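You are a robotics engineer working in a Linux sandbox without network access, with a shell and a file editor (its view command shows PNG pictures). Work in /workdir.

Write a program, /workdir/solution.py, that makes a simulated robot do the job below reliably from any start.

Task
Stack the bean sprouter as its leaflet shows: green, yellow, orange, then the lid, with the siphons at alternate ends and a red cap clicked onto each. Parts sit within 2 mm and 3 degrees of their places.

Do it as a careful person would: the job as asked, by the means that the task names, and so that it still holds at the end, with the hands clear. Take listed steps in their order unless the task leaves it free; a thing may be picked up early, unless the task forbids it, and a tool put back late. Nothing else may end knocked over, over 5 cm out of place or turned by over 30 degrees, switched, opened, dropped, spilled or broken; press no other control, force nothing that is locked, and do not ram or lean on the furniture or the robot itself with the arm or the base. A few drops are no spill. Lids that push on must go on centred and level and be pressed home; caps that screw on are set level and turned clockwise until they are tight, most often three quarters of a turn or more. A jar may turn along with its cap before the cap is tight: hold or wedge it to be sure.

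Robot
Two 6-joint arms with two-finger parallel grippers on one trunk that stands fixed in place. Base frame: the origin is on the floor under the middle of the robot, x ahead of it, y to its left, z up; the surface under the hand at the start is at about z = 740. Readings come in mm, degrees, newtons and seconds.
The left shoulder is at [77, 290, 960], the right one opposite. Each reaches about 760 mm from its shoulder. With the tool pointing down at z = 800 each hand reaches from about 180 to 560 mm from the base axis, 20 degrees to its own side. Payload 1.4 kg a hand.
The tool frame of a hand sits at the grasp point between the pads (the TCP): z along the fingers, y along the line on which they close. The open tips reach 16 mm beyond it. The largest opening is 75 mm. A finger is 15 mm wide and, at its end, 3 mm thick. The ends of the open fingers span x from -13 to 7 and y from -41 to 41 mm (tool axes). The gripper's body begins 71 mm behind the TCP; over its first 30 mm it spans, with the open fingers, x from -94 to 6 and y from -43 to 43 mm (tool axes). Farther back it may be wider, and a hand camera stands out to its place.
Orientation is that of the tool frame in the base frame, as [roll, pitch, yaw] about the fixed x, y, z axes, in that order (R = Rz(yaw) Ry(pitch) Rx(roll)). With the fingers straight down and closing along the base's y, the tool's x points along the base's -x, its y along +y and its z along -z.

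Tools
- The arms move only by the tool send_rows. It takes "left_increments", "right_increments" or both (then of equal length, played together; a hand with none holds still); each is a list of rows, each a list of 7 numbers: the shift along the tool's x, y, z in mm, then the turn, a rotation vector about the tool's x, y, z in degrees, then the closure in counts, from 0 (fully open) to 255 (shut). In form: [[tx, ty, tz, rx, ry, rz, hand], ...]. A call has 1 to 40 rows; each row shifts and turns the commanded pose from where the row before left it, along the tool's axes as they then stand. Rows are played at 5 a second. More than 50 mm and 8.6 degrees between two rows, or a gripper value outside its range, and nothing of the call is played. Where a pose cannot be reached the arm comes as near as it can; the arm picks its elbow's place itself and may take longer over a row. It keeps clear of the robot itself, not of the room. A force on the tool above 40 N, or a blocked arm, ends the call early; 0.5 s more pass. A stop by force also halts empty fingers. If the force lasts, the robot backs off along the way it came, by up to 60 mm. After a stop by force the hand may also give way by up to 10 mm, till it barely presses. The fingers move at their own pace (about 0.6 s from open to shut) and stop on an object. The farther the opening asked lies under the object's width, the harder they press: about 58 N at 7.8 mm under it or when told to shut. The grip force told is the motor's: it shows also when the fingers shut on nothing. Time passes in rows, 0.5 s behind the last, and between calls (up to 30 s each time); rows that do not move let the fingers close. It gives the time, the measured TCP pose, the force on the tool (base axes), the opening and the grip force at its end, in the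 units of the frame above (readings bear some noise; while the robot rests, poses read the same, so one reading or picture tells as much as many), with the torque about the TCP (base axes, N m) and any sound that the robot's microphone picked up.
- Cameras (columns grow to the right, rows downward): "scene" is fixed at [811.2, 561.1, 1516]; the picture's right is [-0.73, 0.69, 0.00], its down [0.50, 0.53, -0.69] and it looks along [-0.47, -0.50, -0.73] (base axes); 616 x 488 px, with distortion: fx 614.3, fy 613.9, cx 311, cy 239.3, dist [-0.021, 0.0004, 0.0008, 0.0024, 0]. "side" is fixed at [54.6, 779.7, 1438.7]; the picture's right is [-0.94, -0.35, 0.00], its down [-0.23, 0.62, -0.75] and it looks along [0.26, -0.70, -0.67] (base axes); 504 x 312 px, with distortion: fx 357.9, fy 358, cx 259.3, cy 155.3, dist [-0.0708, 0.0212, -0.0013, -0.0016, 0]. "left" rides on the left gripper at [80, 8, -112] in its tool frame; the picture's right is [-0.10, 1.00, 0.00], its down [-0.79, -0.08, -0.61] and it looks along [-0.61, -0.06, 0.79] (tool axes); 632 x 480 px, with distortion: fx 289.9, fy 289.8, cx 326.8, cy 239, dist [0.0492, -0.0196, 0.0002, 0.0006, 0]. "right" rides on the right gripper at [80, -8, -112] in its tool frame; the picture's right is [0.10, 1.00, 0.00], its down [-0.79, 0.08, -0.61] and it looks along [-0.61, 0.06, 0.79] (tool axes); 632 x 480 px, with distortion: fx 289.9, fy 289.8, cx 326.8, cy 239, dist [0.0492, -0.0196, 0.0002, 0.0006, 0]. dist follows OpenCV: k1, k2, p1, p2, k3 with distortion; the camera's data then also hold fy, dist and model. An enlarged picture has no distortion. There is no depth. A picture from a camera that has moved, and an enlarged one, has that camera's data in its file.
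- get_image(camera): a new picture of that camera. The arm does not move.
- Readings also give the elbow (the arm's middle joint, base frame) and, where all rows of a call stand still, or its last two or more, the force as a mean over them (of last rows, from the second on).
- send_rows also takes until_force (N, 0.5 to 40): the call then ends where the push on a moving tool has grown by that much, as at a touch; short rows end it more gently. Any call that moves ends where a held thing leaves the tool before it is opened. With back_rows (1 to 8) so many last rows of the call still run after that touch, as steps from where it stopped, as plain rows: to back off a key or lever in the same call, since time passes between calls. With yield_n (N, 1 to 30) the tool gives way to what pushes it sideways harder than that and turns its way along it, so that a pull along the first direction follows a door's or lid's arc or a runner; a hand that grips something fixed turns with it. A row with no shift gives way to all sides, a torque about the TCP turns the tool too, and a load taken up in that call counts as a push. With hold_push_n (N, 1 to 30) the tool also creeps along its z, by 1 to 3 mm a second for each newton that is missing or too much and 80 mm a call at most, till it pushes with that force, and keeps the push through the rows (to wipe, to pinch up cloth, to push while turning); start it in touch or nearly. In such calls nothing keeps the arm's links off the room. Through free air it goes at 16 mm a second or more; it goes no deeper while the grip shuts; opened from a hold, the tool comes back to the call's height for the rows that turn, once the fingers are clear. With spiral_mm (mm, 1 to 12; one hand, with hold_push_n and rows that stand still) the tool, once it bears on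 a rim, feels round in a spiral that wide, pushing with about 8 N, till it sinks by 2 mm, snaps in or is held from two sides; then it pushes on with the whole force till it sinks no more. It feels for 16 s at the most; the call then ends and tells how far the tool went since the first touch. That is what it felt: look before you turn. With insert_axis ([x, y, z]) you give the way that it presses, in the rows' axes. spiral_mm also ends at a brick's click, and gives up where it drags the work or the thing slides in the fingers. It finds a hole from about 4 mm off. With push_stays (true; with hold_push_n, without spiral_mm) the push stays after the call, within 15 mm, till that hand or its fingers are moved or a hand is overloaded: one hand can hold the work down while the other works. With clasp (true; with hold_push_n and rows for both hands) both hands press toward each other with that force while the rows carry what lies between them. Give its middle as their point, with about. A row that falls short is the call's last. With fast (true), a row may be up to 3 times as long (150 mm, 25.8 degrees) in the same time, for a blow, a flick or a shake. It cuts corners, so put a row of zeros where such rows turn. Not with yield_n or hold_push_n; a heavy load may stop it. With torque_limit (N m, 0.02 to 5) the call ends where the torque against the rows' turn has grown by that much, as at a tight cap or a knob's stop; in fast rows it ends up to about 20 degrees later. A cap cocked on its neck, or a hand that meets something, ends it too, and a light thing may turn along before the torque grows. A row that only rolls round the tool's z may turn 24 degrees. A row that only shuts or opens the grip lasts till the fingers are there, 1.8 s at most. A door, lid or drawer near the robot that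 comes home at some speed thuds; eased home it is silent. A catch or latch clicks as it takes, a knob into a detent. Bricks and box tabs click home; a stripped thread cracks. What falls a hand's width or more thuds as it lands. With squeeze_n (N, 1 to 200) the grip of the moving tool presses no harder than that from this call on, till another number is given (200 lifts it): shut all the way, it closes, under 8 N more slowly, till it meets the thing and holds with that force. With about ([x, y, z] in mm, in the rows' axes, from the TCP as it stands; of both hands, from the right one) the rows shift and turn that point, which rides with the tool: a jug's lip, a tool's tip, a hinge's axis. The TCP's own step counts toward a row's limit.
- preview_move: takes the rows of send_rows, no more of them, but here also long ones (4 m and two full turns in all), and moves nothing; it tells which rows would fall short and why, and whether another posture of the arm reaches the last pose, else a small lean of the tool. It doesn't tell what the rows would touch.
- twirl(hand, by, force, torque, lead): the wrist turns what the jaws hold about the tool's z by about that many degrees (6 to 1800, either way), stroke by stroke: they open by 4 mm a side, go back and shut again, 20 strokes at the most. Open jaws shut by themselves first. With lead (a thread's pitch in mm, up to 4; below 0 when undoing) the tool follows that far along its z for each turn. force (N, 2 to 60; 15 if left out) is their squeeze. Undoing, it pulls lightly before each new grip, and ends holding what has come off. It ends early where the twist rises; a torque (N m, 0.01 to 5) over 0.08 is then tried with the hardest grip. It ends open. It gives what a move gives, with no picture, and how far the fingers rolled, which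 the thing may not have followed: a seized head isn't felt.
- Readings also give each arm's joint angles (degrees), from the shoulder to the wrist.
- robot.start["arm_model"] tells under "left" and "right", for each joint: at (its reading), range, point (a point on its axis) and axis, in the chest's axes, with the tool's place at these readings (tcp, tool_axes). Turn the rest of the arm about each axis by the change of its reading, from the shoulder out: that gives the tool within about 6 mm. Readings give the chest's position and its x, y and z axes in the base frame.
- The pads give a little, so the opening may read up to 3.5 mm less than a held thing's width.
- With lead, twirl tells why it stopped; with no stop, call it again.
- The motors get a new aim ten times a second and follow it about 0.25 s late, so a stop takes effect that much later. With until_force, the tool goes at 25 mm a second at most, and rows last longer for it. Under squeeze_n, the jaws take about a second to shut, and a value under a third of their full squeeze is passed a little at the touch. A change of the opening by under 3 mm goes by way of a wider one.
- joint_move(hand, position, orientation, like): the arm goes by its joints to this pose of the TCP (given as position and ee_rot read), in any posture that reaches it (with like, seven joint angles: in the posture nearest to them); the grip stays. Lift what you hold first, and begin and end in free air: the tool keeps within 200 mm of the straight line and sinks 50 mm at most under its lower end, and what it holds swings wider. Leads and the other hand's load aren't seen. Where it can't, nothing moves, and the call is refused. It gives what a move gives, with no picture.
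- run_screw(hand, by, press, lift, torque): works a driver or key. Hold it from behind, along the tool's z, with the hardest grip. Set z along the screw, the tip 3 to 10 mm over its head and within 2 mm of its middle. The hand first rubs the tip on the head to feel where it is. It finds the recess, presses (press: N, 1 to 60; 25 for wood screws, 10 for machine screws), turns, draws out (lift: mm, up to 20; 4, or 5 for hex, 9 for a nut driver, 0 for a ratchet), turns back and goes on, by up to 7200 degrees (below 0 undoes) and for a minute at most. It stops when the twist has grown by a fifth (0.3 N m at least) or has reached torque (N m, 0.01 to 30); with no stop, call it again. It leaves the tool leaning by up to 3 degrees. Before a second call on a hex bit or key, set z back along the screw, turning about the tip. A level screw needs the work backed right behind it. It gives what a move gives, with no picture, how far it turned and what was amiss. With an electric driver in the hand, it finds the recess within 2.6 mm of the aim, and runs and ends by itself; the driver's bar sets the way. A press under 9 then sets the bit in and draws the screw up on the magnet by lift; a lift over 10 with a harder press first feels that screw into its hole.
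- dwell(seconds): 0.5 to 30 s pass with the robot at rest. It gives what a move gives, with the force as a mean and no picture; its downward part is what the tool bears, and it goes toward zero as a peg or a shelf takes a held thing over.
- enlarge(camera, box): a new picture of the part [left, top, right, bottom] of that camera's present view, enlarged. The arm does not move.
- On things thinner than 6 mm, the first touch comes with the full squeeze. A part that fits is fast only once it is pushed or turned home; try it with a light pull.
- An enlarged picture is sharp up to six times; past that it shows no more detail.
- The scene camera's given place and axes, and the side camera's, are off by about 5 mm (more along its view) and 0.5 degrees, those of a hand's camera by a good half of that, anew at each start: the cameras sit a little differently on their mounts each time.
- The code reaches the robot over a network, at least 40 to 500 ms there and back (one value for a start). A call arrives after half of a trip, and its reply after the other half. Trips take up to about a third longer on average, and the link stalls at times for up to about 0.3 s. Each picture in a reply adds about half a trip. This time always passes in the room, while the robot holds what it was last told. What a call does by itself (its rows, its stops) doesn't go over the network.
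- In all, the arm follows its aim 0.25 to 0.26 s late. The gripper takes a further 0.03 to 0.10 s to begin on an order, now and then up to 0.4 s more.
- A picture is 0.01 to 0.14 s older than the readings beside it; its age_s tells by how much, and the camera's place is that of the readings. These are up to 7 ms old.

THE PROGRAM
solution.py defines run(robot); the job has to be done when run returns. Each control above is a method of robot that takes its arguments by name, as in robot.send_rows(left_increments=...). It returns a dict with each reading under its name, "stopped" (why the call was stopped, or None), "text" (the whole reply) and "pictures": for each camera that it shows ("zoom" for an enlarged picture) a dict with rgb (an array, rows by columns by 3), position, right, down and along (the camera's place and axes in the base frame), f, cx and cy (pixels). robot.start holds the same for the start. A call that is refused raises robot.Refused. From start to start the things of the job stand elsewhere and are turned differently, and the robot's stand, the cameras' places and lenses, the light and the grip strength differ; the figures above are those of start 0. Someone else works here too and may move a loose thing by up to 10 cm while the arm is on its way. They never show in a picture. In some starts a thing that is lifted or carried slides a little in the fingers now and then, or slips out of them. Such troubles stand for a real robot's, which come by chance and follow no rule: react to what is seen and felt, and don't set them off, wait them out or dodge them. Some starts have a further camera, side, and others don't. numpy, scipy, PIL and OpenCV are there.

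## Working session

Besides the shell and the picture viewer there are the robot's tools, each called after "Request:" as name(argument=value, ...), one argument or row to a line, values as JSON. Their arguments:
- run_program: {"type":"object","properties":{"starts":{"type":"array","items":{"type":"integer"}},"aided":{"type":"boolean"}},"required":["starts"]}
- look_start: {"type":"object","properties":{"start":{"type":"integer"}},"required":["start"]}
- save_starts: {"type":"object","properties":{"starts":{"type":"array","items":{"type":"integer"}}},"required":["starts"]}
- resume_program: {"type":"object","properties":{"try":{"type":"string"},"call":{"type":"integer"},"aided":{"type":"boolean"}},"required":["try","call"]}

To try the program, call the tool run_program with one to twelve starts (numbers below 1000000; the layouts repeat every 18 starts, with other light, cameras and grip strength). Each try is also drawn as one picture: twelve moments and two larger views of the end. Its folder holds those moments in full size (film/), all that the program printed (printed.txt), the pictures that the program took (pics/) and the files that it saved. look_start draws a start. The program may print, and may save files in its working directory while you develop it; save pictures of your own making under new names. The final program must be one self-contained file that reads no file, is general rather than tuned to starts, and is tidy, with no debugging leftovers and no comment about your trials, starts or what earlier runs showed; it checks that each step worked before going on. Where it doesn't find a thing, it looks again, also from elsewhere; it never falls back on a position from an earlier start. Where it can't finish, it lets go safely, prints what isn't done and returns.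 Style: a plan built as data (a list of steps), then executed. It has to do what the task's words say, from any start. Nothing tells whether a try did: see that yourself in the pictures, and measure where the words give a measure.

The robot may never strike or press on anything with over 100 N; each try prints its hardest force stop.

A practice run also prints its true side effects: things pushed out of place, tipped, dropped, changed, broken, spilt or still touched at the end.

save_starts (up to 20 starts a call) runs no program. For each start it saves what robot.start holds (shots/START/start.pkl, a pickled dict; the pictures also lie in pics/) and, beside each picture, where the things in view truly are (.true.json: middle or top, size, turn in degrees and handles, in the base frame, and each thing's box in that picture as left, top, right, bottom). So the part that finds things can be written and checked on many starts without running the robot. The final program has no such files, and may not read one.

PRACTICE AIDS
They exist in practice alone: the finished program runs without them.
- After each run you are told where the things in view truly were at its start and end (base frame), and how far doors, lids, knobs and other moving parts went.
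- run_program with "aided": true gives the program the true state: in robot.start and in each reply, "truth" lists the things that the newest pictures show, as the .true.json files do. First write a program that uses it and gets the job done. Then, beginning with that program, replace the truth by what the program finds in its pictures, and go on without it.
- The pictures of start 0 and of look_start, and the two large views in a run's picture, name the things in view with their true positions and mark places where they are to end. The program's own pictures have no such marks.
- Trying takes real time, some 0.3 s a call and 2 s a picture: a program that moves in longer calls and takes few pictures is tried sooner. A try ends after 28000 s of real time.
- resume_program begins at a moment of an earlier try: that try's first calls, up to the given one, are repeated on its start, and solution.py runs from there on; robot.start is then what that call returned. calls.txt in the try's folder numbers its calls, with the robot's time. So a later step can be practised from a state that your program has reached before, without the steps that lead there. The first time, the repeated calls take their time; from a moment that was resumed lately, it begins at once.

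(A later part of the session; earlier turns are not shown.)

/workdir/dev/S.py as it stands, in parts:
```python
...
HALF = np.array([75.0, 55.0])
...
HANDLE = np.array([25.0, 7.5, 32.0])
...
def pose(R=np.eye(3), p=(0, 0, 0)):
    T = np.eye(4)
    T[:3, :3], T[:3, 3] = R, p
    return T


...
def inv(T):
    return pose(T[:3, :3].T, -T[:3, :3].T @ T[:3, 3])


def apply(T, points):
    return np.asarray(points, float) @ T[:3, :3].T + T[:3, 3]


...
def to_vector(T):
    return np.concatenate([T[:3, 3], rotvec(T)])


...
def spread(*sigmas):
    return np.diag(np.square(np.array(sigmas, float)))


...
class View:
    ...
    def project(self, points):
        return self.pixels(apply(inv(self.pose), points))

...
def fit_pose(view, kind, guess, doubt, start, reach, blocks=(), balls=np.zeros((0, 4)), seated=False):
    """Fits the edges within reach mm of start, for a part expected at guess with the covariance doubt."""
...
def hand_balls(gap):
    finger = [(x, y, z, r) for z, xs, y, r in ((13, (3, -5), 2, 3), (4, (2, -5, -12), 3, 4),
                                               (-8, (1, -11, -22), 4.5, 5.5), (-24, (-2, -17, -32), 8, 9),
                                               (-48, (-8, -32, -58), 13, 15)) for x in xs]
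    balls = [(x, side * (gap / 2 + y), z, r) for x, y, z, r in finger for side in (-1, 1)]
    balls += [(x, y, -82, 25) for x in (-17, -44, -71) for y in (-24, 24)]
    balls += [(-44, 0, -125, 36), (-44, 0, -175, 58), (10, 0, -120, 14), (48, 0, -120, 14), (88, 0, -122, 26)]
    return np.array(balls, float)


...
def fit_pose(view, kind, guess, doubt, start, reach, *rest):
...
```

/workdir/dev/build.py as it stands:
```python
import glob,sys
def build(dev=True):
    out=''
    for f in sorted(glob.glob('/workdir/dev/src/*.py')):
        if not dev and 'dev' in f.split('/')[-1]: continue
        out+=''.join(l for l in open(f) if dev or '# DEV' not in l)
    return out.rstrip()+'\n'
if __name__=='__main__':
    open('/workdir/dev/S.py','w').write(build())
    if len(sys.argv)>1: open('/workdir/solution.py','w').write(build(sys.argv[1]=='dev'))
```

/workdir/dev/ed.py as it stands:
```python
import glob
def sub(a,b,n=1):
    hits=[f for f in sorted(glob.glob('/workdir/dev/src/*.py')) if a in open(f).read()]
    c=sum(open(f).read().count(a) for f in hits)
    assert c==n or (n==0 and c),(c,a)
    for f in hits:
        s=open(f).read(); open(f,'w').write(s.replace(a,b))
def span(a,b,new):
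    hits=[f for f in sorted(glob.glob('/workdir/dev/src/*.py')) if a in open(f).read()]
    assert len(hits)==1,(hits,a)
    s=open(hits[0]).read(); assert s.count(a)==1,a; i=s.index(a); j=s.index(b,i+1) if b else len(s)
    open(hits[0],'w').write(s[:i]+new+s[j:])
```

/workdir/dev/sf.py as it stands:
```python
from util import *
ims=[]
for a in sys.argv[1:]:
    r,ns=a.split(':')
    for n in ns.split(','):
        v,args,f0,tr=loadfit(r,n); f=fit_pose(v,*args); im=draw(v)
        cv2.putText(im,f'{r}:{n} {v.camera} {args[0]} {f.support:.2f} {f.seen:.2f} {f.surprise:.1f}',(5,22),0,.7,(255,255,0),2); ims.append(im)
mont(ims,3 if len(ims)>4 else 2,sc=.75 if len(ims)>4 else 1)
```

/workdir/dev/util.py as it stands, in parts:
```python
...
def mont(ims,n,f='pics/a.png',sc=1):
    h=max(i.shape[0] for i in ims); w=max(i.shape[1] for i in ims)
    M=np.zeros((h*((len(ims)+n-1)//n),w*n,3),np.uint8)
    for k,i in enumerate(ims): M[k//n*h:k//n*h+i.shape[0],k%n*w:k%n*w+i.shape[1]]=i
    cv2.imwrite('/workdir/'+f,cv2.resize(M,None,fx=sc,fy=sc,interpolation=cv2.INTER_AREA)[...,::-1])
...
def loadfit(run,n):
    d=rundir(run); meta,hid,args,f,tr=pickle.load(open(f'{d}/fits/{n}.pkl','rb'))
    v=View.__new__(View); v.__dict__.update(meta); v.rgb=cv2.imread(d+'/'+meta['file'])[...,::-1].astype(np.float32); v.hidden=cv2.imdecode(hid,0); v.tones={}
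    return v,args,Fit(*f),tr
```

```bash
cd /workdir/dev && python3 - <<'EOF'
from ed import *
sub('''                                               (-48, (-8, -32, -58), 13, 15)) for x in xs]''','''                                               (-48, (-8, -32, -58), 13, 17), (-62, (-84,), 12, 17)) for x in xs]''')
sub('''    balls += [(x, y, -82, 25) for x in (-17, -44, -71) for y in (-24, 24)]''','''    balls += [(x, y, -80, 25) for x in (-10, -44, -78) for y in (-30, 30)]''')
EOF
cd ..; W=170 dev/lg 20_3 296 345 'preview' | sed -E 's/true \[.*\] (\S+) tilt/y\1 t/' | head -100
```

```text
296 fit#555 left lid sup 0.99 seen 0.85 sur 1.2 sc 2.7 d [-4.3 1 2.7 0.2 1 -0.1] y-89 t 0 err [8.1 -6.4 3.1]
297 rows left 3 [300.7 -106.7 795.4] F [-0.8 0.6 1.4] gap 39.7 
298 fit#556 left lid sup 0.99 seen 0.84 sur 0.6 sc 2.6 d [-0.6 0.3 0 0 0.2 0.1] y-89 t 0 err [8.7 -2.9 0.4]
299 rows left 6 [299.8 -106.6 769.4] F [0.1 -0.6 1.2] gap 39.7 
300 fit#557 left lid sup 1.00 seen 0.77 sur 0.6 sc 1.8 d [-0.6 0.7 0.3 0 0.1 -0.1] y-89 t 0 err [8.3 -2.9 0.7]
300 grasp miss [-1.2 0.3 -0.2 0 0 -0.3]
301 rows left 1 [300 -106.1 768.7] F [-1.3 1.2 1.5] gap 13.1 
302 fit#558 left lid sup 0.99 seen 0.82 sur 0.3 sc 1.8 d [0.3 0 0 -0.2 0 -0.2] y-89 t 0 err [8.9 -2 0.4]
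303 rows left 9 [299.7 -105.6 816.4] F [1 0.1 -1.5] gap 13.1 
304 fit#559 left lid sup 0.99 seen 0.82 sur 0.1 sc 1.8 d [0 0 0 -0.1 0 0] y-89 t 0 err [9.2 -2.7 2.1]
305 fit#560 right orange sup 0.79 seen 1.00 sur 1.6 sc 2.9 d [1.7 -1.2 2.4 0.3 0.1 0.1] y-88 t 0 err [7.3 -2.7 2.5]
305 fit#561 right orange sup 0.79 seen 1.00 sur 1.3 sc 2.9 d [1.9 -1.2 2.5 0.3 0.1 0.1] y-88 t 0 err [7.3 -2.9 2.6]
305 fit#562 right orange sup 0.85 seen 1.00 sur 0.7 sc 2.9 d [1.8 -1.1 2.5 0.5 0.1 0.1] y-88 t 0 err [7.3 -2.8 2.6]
307 rows left 27 [433.7 82.8 952.3] F [-3.2 2 -2.6] gap 13.1 
310 fit#563 left lid sup 1.00 seen 0.81 sur 0.3 sc 1.8 d [0 0 0 0 0 0] y-88 t 0 err [8.3 -0.8 -1.6]
310 fit#564 right orange sup 0.77 seen 0.70 sur 0.8 sc 2.4 d [0.3 0 -0.1 0.1 0 0] y-88 t 0 err [8.5 -1.3 0]
310 fit#565 right orange sup 0.92 seen 0.70 sur 0.6 sc 2.4 d [1.4 -0.1 0.1 0.2 -0.2 0] y-88 t 0 err [8.5 -2.4 0.2]
310 loosened right offsets right orange
310 fit#566 right lid sup 0.85 seen 0.90 sur 2.7 sc 2.5 d [5.5 -0.1 4.3 0.3 0 0] y-88 t 0 err [8.2 4.6 2.8]
310 fit#567 scene orange sup 0.84 seen 0.72 sur 1 sc 2.7 d [0.3 0.3 0.1 0.1 0 0] y-88 t 0 err [9.3 -2.3 0]
310 fit#568 scene orange sup 0.87 seen 0.72 sur 0.4 sc 2.7 d [0.7 0.5 0.1 0.1 0 -0.1] y-88 t 0 err [9.5 -2.6 0]
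310 fit#569 scene lid sup 0.68 seen 0.76 sur 2 sc 2.8 d [-1.9 0.7 0.2 -0.1 0.6 -0.1] y-88 t 0 err [8.1 1.4 2.8]
310 fit#570 scene lid sup 1.00 seen 0.76 sur 1.2 sc 2.8 d [-2 1 0.3 -0.2 0.7 -0.3] y-88 t 0 err [7.8 1.3 2.9]
310 loosened left offsets scene lid
310 fit#571 left lid sup 1.00 seen 0.81 sur 0.2 sc 1.8 d [0 0 0 0 0 0] y-88 t 0 err [7.9 1.3 2.9]
310 fit#572 right orange sup 0.89 seen 0.67 sur 0.5 sc 2.4 d [0.3 0 0 0.1 -0.1 0] y-88 t 0 err [9.3 -2.5 -0.1]
310 fit#573 right lid sup 0.59 seen 0.93 sur 2 sc 2.5 d [-1.1 -0.8 -0.3 0 0.5 -0.2] y-88 t 0 err [8.7 0.3 2.6]
310 fit#574 right lid sup 0.86 seen 0.91 sur 0.7 sc 2.5 d [3.3 -1.2 -0.7 -0.1 -0.5 0.2] y-88 t 0 err [8.9 4.4 2.2]
310 loosened left offsets right lid
310 loosened right offsets right lid
310 fit#575 scene orange sup 0.85 seen 0.72 sur 0.6 sc 2.7 d [0.1 0.1 0.1 0 0 0] y-88 t 0 err [9.5 -2.4 0]
310 fit#576 scene orange sup 0.87 seen 0.72 sur 0.3 sc 2.7 d [0.3 0.2 0.1 0.1 0 -0.1] y-88 t 0 err [9.6 -2.6 0]
310 fit#577 scene lid sup 1.00 seen 0.76 sur 1.3 sc 2.8 d [-1.7 0.9 1.2 -0.1 0.5 -0.1] y-88 t 0 err [7.5 2.2 3.4]
311 rows left 7 [435.4 75 921.2] F [1.5 -1 1.2] gap 13.1 
312 rows left 10 [434.3 77.3 920.8] F [3.2 -0.8 3.4] gap 13.1 
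313 rows left 10 [436 77.7 921.7] F [1.9 -0.2 3.7] gap 13.1 
314 rows left 9 [435.9 77.4 920.8] F [2.6 -1.5 4.6] gap 13.1 
315 rows left 10 [434.8 78.1 920.8] F [0.2 1.1 2.2] gap 13.1 
317 fit#578 left orange sup 0.66 seen 0.19 sur 1.7 sc 1.6 d [-5.3 -0.7 0.9 -0.1 0.6 -0.1] y-88 t 0 err [8.6 2.6 0.8]
317 fit#579 left lid sup 1.00 seen 0.81 sur 0.4 sc 1.8 d [0.1 0 0 0 0 0] y-88 t 0 err [8.8 2.5 2.6]
317 fit#580 right orange sup 0.58 seen 0.51 sur 0.9 sc 2.7 d [-0.7 -1.4 0.2 -0.1 0.1 0] y-88 t 0 err [8.2 -1.8 0.1]
317 fit#581 right orange sup 0.60 seen 0.51 sur 0.7 sc 2.7 d [-0.6 -1.5 0.2 -0.1 0 0.1] y-88 t 0 err [8 -1.9 0.1]
317 fit#582 right orange sup 0.68 seen 0.51 sur 0.4 sc 2.7 d [0.9 -1.7 1 0 0 -0.1] y-88 t 0 err [7.8 -3.4 1]
317 loosened right offsets right orange
317 loosened orange right orange
317 fit#583 right lid sup 0.98 seen 0.91 sur 1.5 sc 2.8 d [-2.9 0.7 -1.6 -0.2 1 -0.3] y-88 t 0 err [8.1 -0.2 1.1]
317 fit#584 left orange sup 0.40 seen 0.20 sur 1.1 sc 1.6 d [-1.6 0.3 -0.8 0.2 0 -0.1] y-88 t 0 err [9.3 -0.3 -0.8]
317 fit#585 left lid sup 1.00 seen 0.81 sur 0.3 sc 1.8 d [0 0 0 0 0 0] y-88 t 0 err [9 0.7 2.3]
317 fit#586 right orange sup 0.84 seen 0.31 sur 0.4 sc 2.7 d [0.3 -0.1 0.1 0 -0.1 0] y-88 t 0 err [9 -2.2 0.1]
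317 fit#587 right orange sup 0.81 seen 0.38 sur 0.4 sc 2.7 d [0.7 -0.1 0.4 0 -0.1 -0.1] y-88 t 0 err [9.1 -2.6 0.4]
317 fit#588 right orange sup 0.80 seen 0.43 sur 0.4 sc 2.7 d [1.1 -0.1 0.7 0.1 -0.1 0] y-88 t 0 err [9 -3 0.7]
317 fit#589 right lid sup 0.97 seen 0.89 sur 0.4 sc 2.8 d [0.1 0 -0.1 -0.1 0.1 0] y-88 t 0 err [9 0.9 2.2]
317 miss [-2.6 -0.1 10.2 -0.2 0.6 -0.1]
318 rows left 10 [434.4 82.7 920] F [0.8 -1.2 0.8] gap 13.1 
319 rows left 10 [433.1 81.2 920.5] F [-0.5 0.1 -0.9] gap 13.1 
320 rows left 10 [435.9 78.8 920.9] F [2.9 -1.5 2.2] gap 13.1 
321 rows left 10 [433.9 81 921.1] F [3.9 -1.5 -0.3] gap 13.1 
322 rows left 10 [434.3 81.3 922.1] F [1.8 -0.8 -0.1] gap 13.1 
324 fit#590 left lid sup 1.00 seen 0.81 sur 0.2 sc 1.8 d [0 0 0 0 0 0] y-88 t 1 err [9.5 1.4 3.4]
324 fit#591 right orange sup 0.86 seen 0.41 sur 0.9 sc 2.7 d [0.3 -0.2 -0.3 0 0 0] y-88 t 0 err [9.9 -2.5 -0.3]
324 fit#592 right lid sup 1.00 seen 0.89 sur 0.6 sc 2.7 d [-0.4 0.2 -0.1 -0.1 0 -0.2] y-88 t 1 err [9.3 0.9 3.3]
324 miss [1 0.5 11.3 -0.1 -0.1 -0.1]
325 rows left 10 [434.9 80.9 920.8] F [3.2 -1.2 0.9] gap 13.1 
326 rows left 10 [435.2 79.3 921.9] F [2.3 -1.2 1.9] gap 13.1 
327 rows left 10 [434.5 81.7 920.3] F [4 -1.5 0.7] gap 13.1 
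328 rows left 10 [435.5 80.1 921.8] F [-1.8 0.6 -0.3] gap 13.1 
330 fit#593 left orange sup 0.54 seen 0.21 sur 0.8 sc 1.6 d [-1.5 -0.8 -0.6 0 0.2 -0.1] y-88 t 0 err [8.1 0.2 -0.6]
330 fit#594 left orange sup 0.60 seen 0.20 sur 0.7 sc 1.6 d [-2.2 0 0.5 0.2 0.4 -0.2] y-88 t 0 err [8.9 0.9 0.5]
330 fit#595 left orange sup 0.59 seen 0.20 sur 0.4 sc 1.6 d [-2 0 1 0.1 0.1 -0.3] y-88 t 0 err [8.8 0.8 1]
330 fit#596 left lid sup 1.00 seen 0.81 sur 0.1 sc 1.8 d [0 0 0 0.1 0 0] y-88 t 0 err [8.6 0.9 3.1]
330 fit#597 right orange sup 0.80 seen 0.51 sur 1 sc 2.7 d [0.1 0.1 -0.1 0 0.1 -0.1] y-88 t 0 err [9.1 -1.4 -0.1]
330 fit#598 right orange sup 0.80 seen 0.50 sur 0.4 sc 2.7 d [0.3 0.3 -0.2 0 0 -0.1] y-88 t 0 err [9.3 -1.5 -0.2]
330 fit#599 right orange sup 0.79 seen 0.50 sur 0.1 sc 2.7 d [0.3 0.3 -0.2 0.1 0 -0.2] y-88 t 0 err [9.3 -1.5 -0.2]
330 fit#600 right lid sup 0.88 seen 0.89 sur 0.5 sc 2.8 d [-0.2 -0.3 0.4 -0.1 0.1 -0.1] y-88 t 0 err [8.9 0.7 3.5]
330 miss [-0.3 -1 11.5 -0.2 0.2 0.1]
331 rows left 10 [433.3 81.2 919.7] F [2.7 -0.2 1.1] gap 13.1 
332 rows left 10 [435.7 78.2 921.3] F [3 -1 2.2] gap 13.1 
333 rows left 10 [434.3 81.8 920.4] F [1.9 -0.3 0.4] gap 13.1 
334 rows left 10 [435.4 80.6 921.7] F [0.8 -0.9 0.7] gap 13.1 
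336 fit#601 left orange sup 0.51 seen 0.16 sur 0.9 sc 1.5 d [-1.5 -0.5 -0.6 -0.1 0.1 0] y-88 t 0 err [8.5 0.1 -0.6]
336 fit#602 left lid sup 1.00 seen 0.81 sur 0.1 sc 1.8 d [0 0 0 0 0 0] y-87 t 0 err [9.6 1.3 3.3]
336 fit#603 right orange sup 0.79 seen 0.51 sur 0.5 sc 2.7 d [0.1 0.1 -0.1 0 0 0] y-88 t 0 err [9.1 -1.5 -0.1]
336 fit#604 right orange sup 0.78 seen 0.51 sur 0.3 sc 2.7 d [0.3 0.1 -0.1 0 0 -0.1] y-88 t 0 err [9.1 -1.6 -0.1]
336 fit#605 right orange sup 0.79 seen 0.51 sur 0.2 sc 2.7 d [0.2 0.1 -0.1 0.1 0 -0.1] y-88 t 0 err [9.1 -1.5 -0.1]
336 fit#606 right lid sup 0.96 seen 0.89 sur 0.3 sc 2.8 d [0.1 0.1 0 -0.1 -0.1 -0.1] y-87 t 0 err [9.4 1.4 3.3]
336 miss [0.5 -0.6 11.3 0 0.1 0.1]
337 rows left 5 [434.8 81.4 912.8] F [1.4 -0.1 7.5] gap 13.1 
339 fit#607 left lid sup 1.00 seen 0.81 sur 0.2 sc 1.8 d [-0.1 0 0 0 0 0] y-88 t 0 err [9 1 2.4]
339 fit#608 right orange sup 0.49 seen 0.44 sur 0.7 sc 2.8 d [0 0.1 0.1 0 -0.1 0.1] y-88 t 0 err [10 -1.4 0.1]
339 fit#609 right orange sup 0.55 seen 0.46 sur 0.5 sc 2.8 d [0.4 0.1 0.5 0.1 -0.1 0.1] y-88 t 0 err [10 -1.8 0.5]
339 fit#610 right orange sup 0.54 seen 0.46 sur 0.4 sc 2.8 d [0.9 -0.1 0.9 0 0 0.3] y-88 t 0 err [9.9 -2.3 0.9]
339 fit#611 right lid sup 0.94 seen 0.70 sur 0.6 sc 2.8 d [0 -0.4 0.5 -0.1 -0.1 -0.1] y-88 t 0 err [9.4 0.9 2.9]
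339 enter [1.1 -0.7 2.8 -0.3 0.2 -0.2]
340 rows left 11 [437 76.7 920.6] F [2.5 -1.1 7.6] gap 13.1 
341 rows left 10 [433.4 81.1 917] F [2.7 -1.9 0.1] gap 13.1 
342 rows left 10 [433.8 81.8 919.3] F [2.2 -1.9 -0.4] gap 13.1 
343 rows left 10 [433.2 80.4 920.4] F [2.6 -0.8 1.3] gap 13.1 
344 rows left 10 [435.4 80.8 920.3] F [0.4 -0.9 -0.2] gap 13.1 
```

```bash
cd /workdir; python3 dev/build.py; python3 dev/sf.py 20_3:602,603,606,577
```

```text
(no output)
```

View /workdir/pics/a.png

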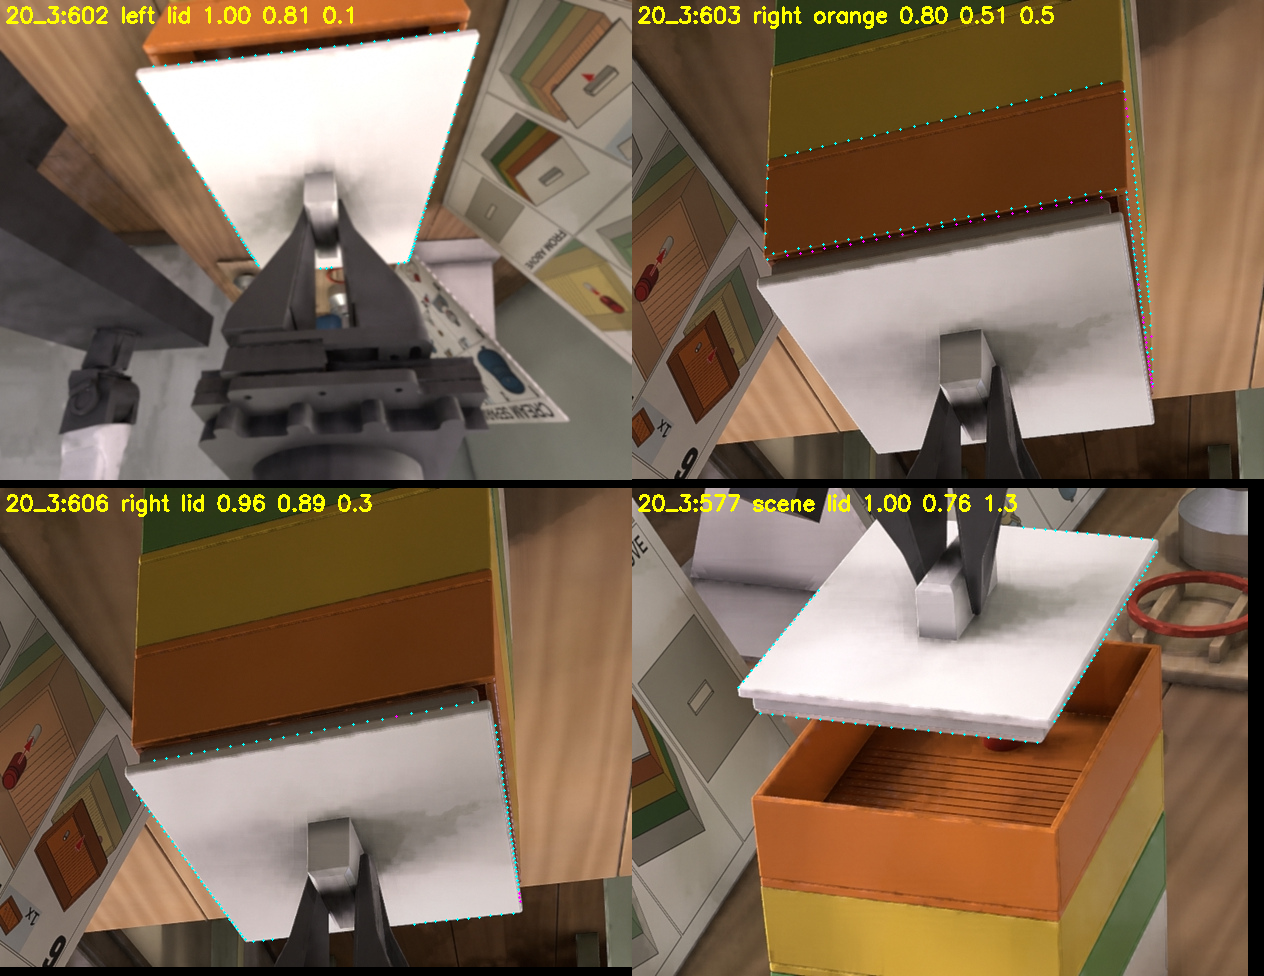

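```bash
cd /workdir; W=200 dev/lg 20_3 0 300 'preview|rows' | grep -E "sits" | sed -E 's/true //g'; W=200 dev/lg 20_3 0 300 'preview|rows' | grep -E "scene (orange|lid|dish)" | sed -E 's/true \[.*\] (\S+) tilt/y\1 t/' | tail -14; python3 dev/sf.py 20_3:575,572,574,578
```

```text
57 sits green [0.7 0.4 0.2] [0.1 -0.7] [431 76 800] -88 tilt 0 err [8.2 -1.2 0.3] [431 76 763] 92 tilt 0 err [8.1 -0.5 -0.1]
137 sits yellow [0.2 0.4 0.4] [0.4 0] [432 75 836] 92 tilt 0 err [8.1 -2.9 0.2] [431 76 800] -88 tilt 0 err [8.9 -3.9 -0.2]
233 sits orange [0.4 0.1 0.3] [-0.1 0.3] [431 76 872] -88 tilt 0 err [9.9 -3.6 0.2] [432 75 836] 92 tilt 0 err [9 -3 0.1]
216 fit#423 scene orange sup 0.77 seen 0.94 sur 0.3 sc 2.3 d [1.4 -0.5 0.3 0.3 0 0] y-89 t 1 err [9.4 -2.9 -0.1]
216 fit#436 scene orange sup 0.80 seen 0.94 sur 0.4 sc 2.3 d [0.6 -0.2 0.2 0.1 -0.1 -0.1] y-89 t 1 err [9.2 -2.4 0.1]
216 fit#437 scene orange sup 0.78 seen 0.94 sur 0.3 sc 2.3 d [0.9 -0.1 0.1 0.2 -0.1 -0.1] y-89 t 1 err [9.3 -2.7 0]
216 fit#438 scene orange sup 0.78 seen 0.94 sur 0.2 sc 2.3 d [1.2 0 -0.1 0.2 -0.1 -0.1] y-89 t 1 err [9.4 -3 -0.2]
233 fit#490 scene orange sup 0.88 seen 0.92 sur 1.5 sc 2.7 d [-0.2 -0.6 -0.2 0 0.2 0.2] y-88 t 0 err [9.8 -3.2 0.5]
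236 fit#500 scene orange sup 0.77 seen 1.00 sur 0.9 sc 0.6 d [0 -0.1 -0.2 0 0.1 0] y-88 t 0 err [9.8 -3.7 0.1]
236 fit#501 scene orange sup 0.81 seen 1.00 sur 0.7 sc 0.6 d [-0.7 -0.7 -0.1 -0.1 0.2 0.1] y-88 t 0 err [9.3 -3.1 0.2]
236 fit#502 scene lid sup 0.80 seen 1.00 sur 0.2 sc 0.5 d [0 0 0 0 0 0] y-89 t 0 err [8.9 -2.7 0.4]
236 fit#503 scene lid sup 0.80 seen 1.00 sur 1 sc 0.5 d [-2.1 0 0 0 -0.3 0.1] y-89 t 0 err [8.9 -4.9 0.4]
267 fit#524 scene orange sup 0.90 seen 0.99 sur 0.3 sc 3.1 d [0 0 0 0 0 0] y-88 t 0 err [10 -3.6 0.1]
290 fit#551 scene orange sup 0.77 seen 1.00 sur 1.7 sc 0.6 d [1.7 -3.6 0 -0.2 0.2 0] y-88 t 0 err [8.5 -1.1 0.1]
290 fit#552 scene orange sup 0.81 seen 1.00 sur 1.1 sc 0.6 d [2.1 -3.5 -0.1 -0.2 0.4 0] y-88 t 0 err [8.6 -1.5 0]
290 fit#553 scene lid sup 0.80 seen 1.00 sur 0.2 sc 0.5 d [0 0 0 0 0 0] y-89 t 0 err [9 -2.4 0.4]
290 fit#554 scene lid sup 0.80 seen 1.00 sur 1 sc 0.5 d [-2.2 0 0 0 -0.3 0.1] y-89 t 0 err [9.1 -4.7 0.4]
```

View /workdir/pics/a.png

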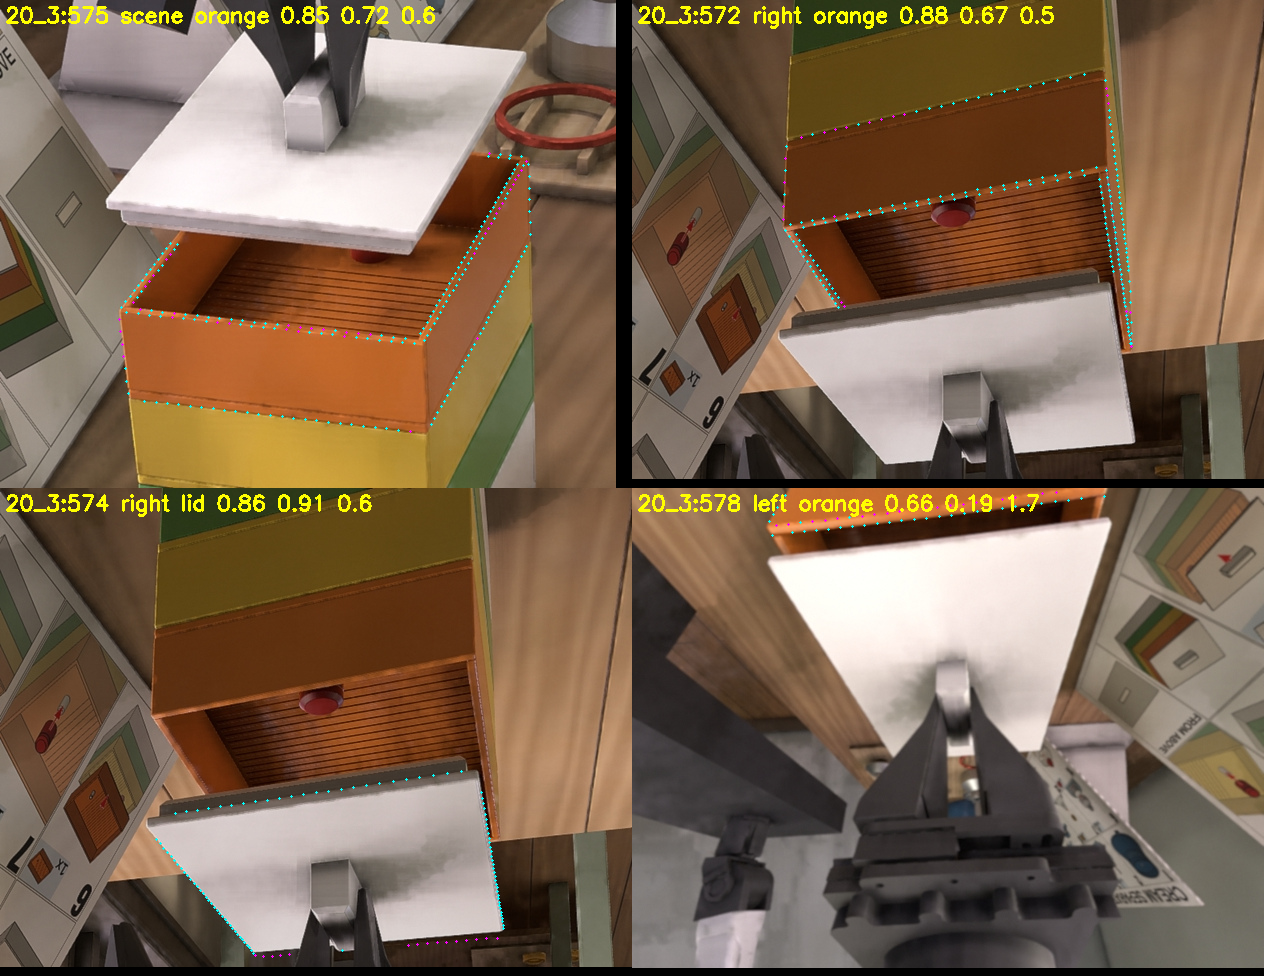

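```bash
cd /workdir/dev && python3 - <<'EOF'
from util import *
import S
old=S.box_edges
def top_only(eye,kind,seated):
    return old(np.array([0,0,1e4]),kind,True)
ims=[]
for r,n in (('20_3',574),('20_3',577),('20_3',606),('20_3',602)):
    v,args,f0,tr=loadfit(r,n); S.box_edges=top_only
    a=list(args); a[2]=spread(10,10,10,1,1,1); a[4]=8
    f=fit_pose(v,*a); print(n,f.support,to_vector(inv(f0.pose)@f.pose), apply(f.pose,(0,0,16))-[t for t in tr if 'lid' in t['name']][0]['centre'], inv(f.pose)@v.pose[:,3])
    k=2; im=cv2.resize(v.rgb.astype(np.uint8),None,fx=k,fy=k,interpolation=cv2.INTER_CUBIC)
    for h,z,c in ((HALF,11,(255,0,0)),(HALF,8,(0,255,0)),(HALF-5.2,0,(0,255,255)),(HANDLE[:2],32,(0,0,255))):
        s=np.linspace(-1,1,15); P=[(x*h[0],y*h[1],z) for x in s for y in s if max(abs(x),abs(y))==1]
        for p in v.project(apply(f.pose,P)): cv2.circle(im,tuple(((p+.5)*k-.5).round().astype(int)),2,c,-1)
    c=(v.project(apply(f.pose,(0,0,11)))*k).astype(int); im=np.pad(im,((400,400),(500,500),(0,0))); ims.append(im[c[1]+400-300:c[1]+400+260,c[0]+500-440:c[0]+500+440])
mont(ims,2,sc=.85)
EOF
```

```text
574 0.7586206896551724 [-8.67  0.21  0.15 -0.1   0.16 -0.06] [ 8.98 -4.21  2.32] [-409.98   71.94  172.39    1.  ]
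577 0.7052631578947368 [ 4.9   2.84  3.1  -0.4  -0.55  0.39] [4.43 6.86 6.4 ] [831.05 277.97 415.27   1.  ]
606 0.7657657657657657 [-3.74  0.35  0.59  0.07 -0.69  0.24] [ 9.23 -2.55  3.85] [-406.74   74.11  205.71    1.  ]
602 0.9607843137254902 [ 1.06 -0.01  0.01  0.04  0.02  0.01] [9.64 2.41 3.28] [120.38  -9.29 110.62   1.  ]
```

View /workdir/pics/a.png

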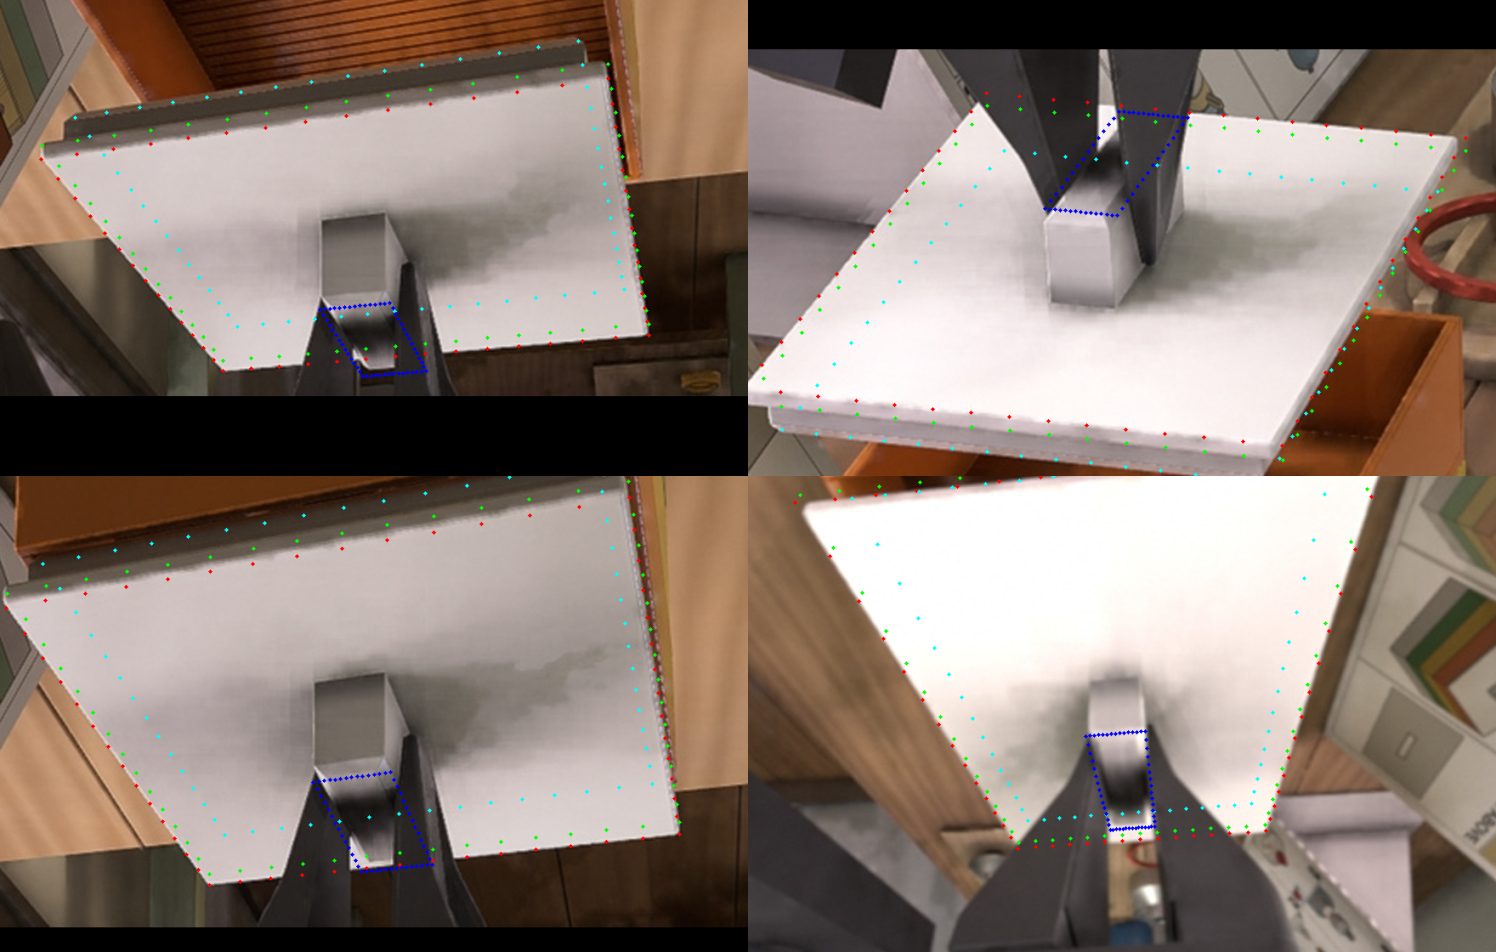

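```bash
cd /workdir; W=150 dev/lg 20_7 216 232 'preview' | sed -E 's/true \[.*\] (\S+) tilt/y\1 t/' | grep -v "left orange" | head -60
```

```text
217 fit#376 right yellow sup 0.95 seen 0.88 sur 1.8 sc 2.7 d [-4 0.6 -5.6 -0.3 0.6 0.2] y-14 t 0 err [7.8 7.8 -5.6]
220 rows left 24 [438.2 -42.4 918.5] F [-3.6 3 -2.2] gap 2.3 
223 fit#377 left yellow sup 0.56 seen 0.25 sur 0.8 sc 2.7 d [-0.3 -4.1 2.5 -0.6 -0.1 -0.1] y-14 t 0 err [10.3 2.8 2.5]
223 fit#378 left yellow sup 0.57 seen 0.25 sur 0.6 sc 2.7 d [-0.4 -4.4 2.2 -0.6 -0.1 -0.1] y-14 t 0 err [10.2 2.6 2.2]
223 fit#379 left yellow sup 0.58 seen 0.25 sur 0.4 sc 2.7 d [-0.2 -4.4 1.5 -0.3 -0.2 0] y-14 t 0 err [10.3 2.4 1.5]
223 fit#381 right yellow sup 0.73 seen 0.39 sur 0.2 sc 2.5 d [0 0.1 0 0 0 0] y-14 t 0 err [11.6 6.6 0]
223 fit#382 right yellow sup 0.71 seen 0.39 sur 0.1 sc 2.5 d [-0.1 0.2 -0.2 0 0 0] y-14 t 0 err [11.6 6.7 -0.2]
223 fit#383 right yellow sup 0.79 seen 0.39 sur 0.3 sc 2.4 d [0.2 0.7 -0.9 -0.1 0 0] y-14 t 0 err [12 7.2 -0.9]
223 fit#384 right orange sup 0.79 seen 0.85 sur 1.4 sc 2.5 d [-0.3 -6.7 -3.2 -1 -0.2 0.7] y167 t 1 err [11.6 8.1 -0.3]
223 fit#385 right orange sup 0.80 seen 0.85 sur 0.9 sc 2.5 d [-0.3 -6.7 -3.3 -1 -0.1 0.6] y167 t 1 err [11.6 8.1 -0.4]
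223 fit#386 right orange sup 0.81 seen 0.85 sur 0.8 sc 2.5 d [-0.4 -6.9 -3.3 -1 0 0.5] y167 t 1 err [11.7 8.3 -0.5]
223 fit#387 scene yellow sup 0.65 seen 0.31 sur 0.4 sc 1.9 d [0 0.1 0 0 0 0] y-14 t 0 err [11.7 6.5 0]
223 fit#388 scene yellow sup 0.63 seen 0.31 sur 0.1 sc 1.9 d [0.6 0.3 0 0 0 0.1] y-14 t 0 err [12.3 6.6 0]
223 fit#389 scene orange sup 0.43 seen 0.68 sur 1.9 sc 2 d [-0.4 0.7 0.4 0 -0.1 -0.1] y167 t 1 err [11.9 7.2 0]
223 fit#390 scene orange sup 0.62 seen 0.68 sur 0.6 sc 2.1 d [-0.7 1.3 2.5 0.2 0.3 0] y167 t 1 err [11.9 6.6 2.1]
223 fit#391 scene orange sup 0.62 seen 0.68 sur 0.4 sc 2.1 d [-1.2 0.7 2.2 -0.7 1 0.1] y167 t 1 err [12.2 6.8 1.9]
224 rows left 7 [437 -48.9 893.1] F [3.3 -1.7 -1.1] gap 2.3 
225 rows left 10 [435.2 -49.4 893.3] F [3.3 -2.2 -0.6] gap 2.3 
226 rows left 10 [436.8 -48.7 894.7] F [3.4 -2.1 -0.1] gap 2.3 
228 fit#394 right yellow sup 0.34 seen 0.17 sur 0.1 sc 2.6 d [-0.1 0 0 0 0 0] y-14 t 0 err [11.6 6.5 0]
228 fit#395 right orange sup 0.93 seen 0.86 sur 1.3 sc 2.7 d [1.5 2.1 -1.2 -0.1 -0.1 -0.4] y165 t 0 err [11.5 8.2 -0.8]
230 fit#396 side yellow sup 0.65 seen 0.18 sur 0.2 sc 2 d [0 0 0 0 0 0] y-14 t 0 err [11.7 6.5 0]
230 PRINT orange onto yellow: yellow not seen where expected
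232 rows left 27 [539.3 130.1 811.6] F [-0.3 -0.4 1.1] gap 2.3 
```

```bash
cd /workdir; python3 dev/sf.py 20_7:377,394,395,390
```

```text
(no output)
```

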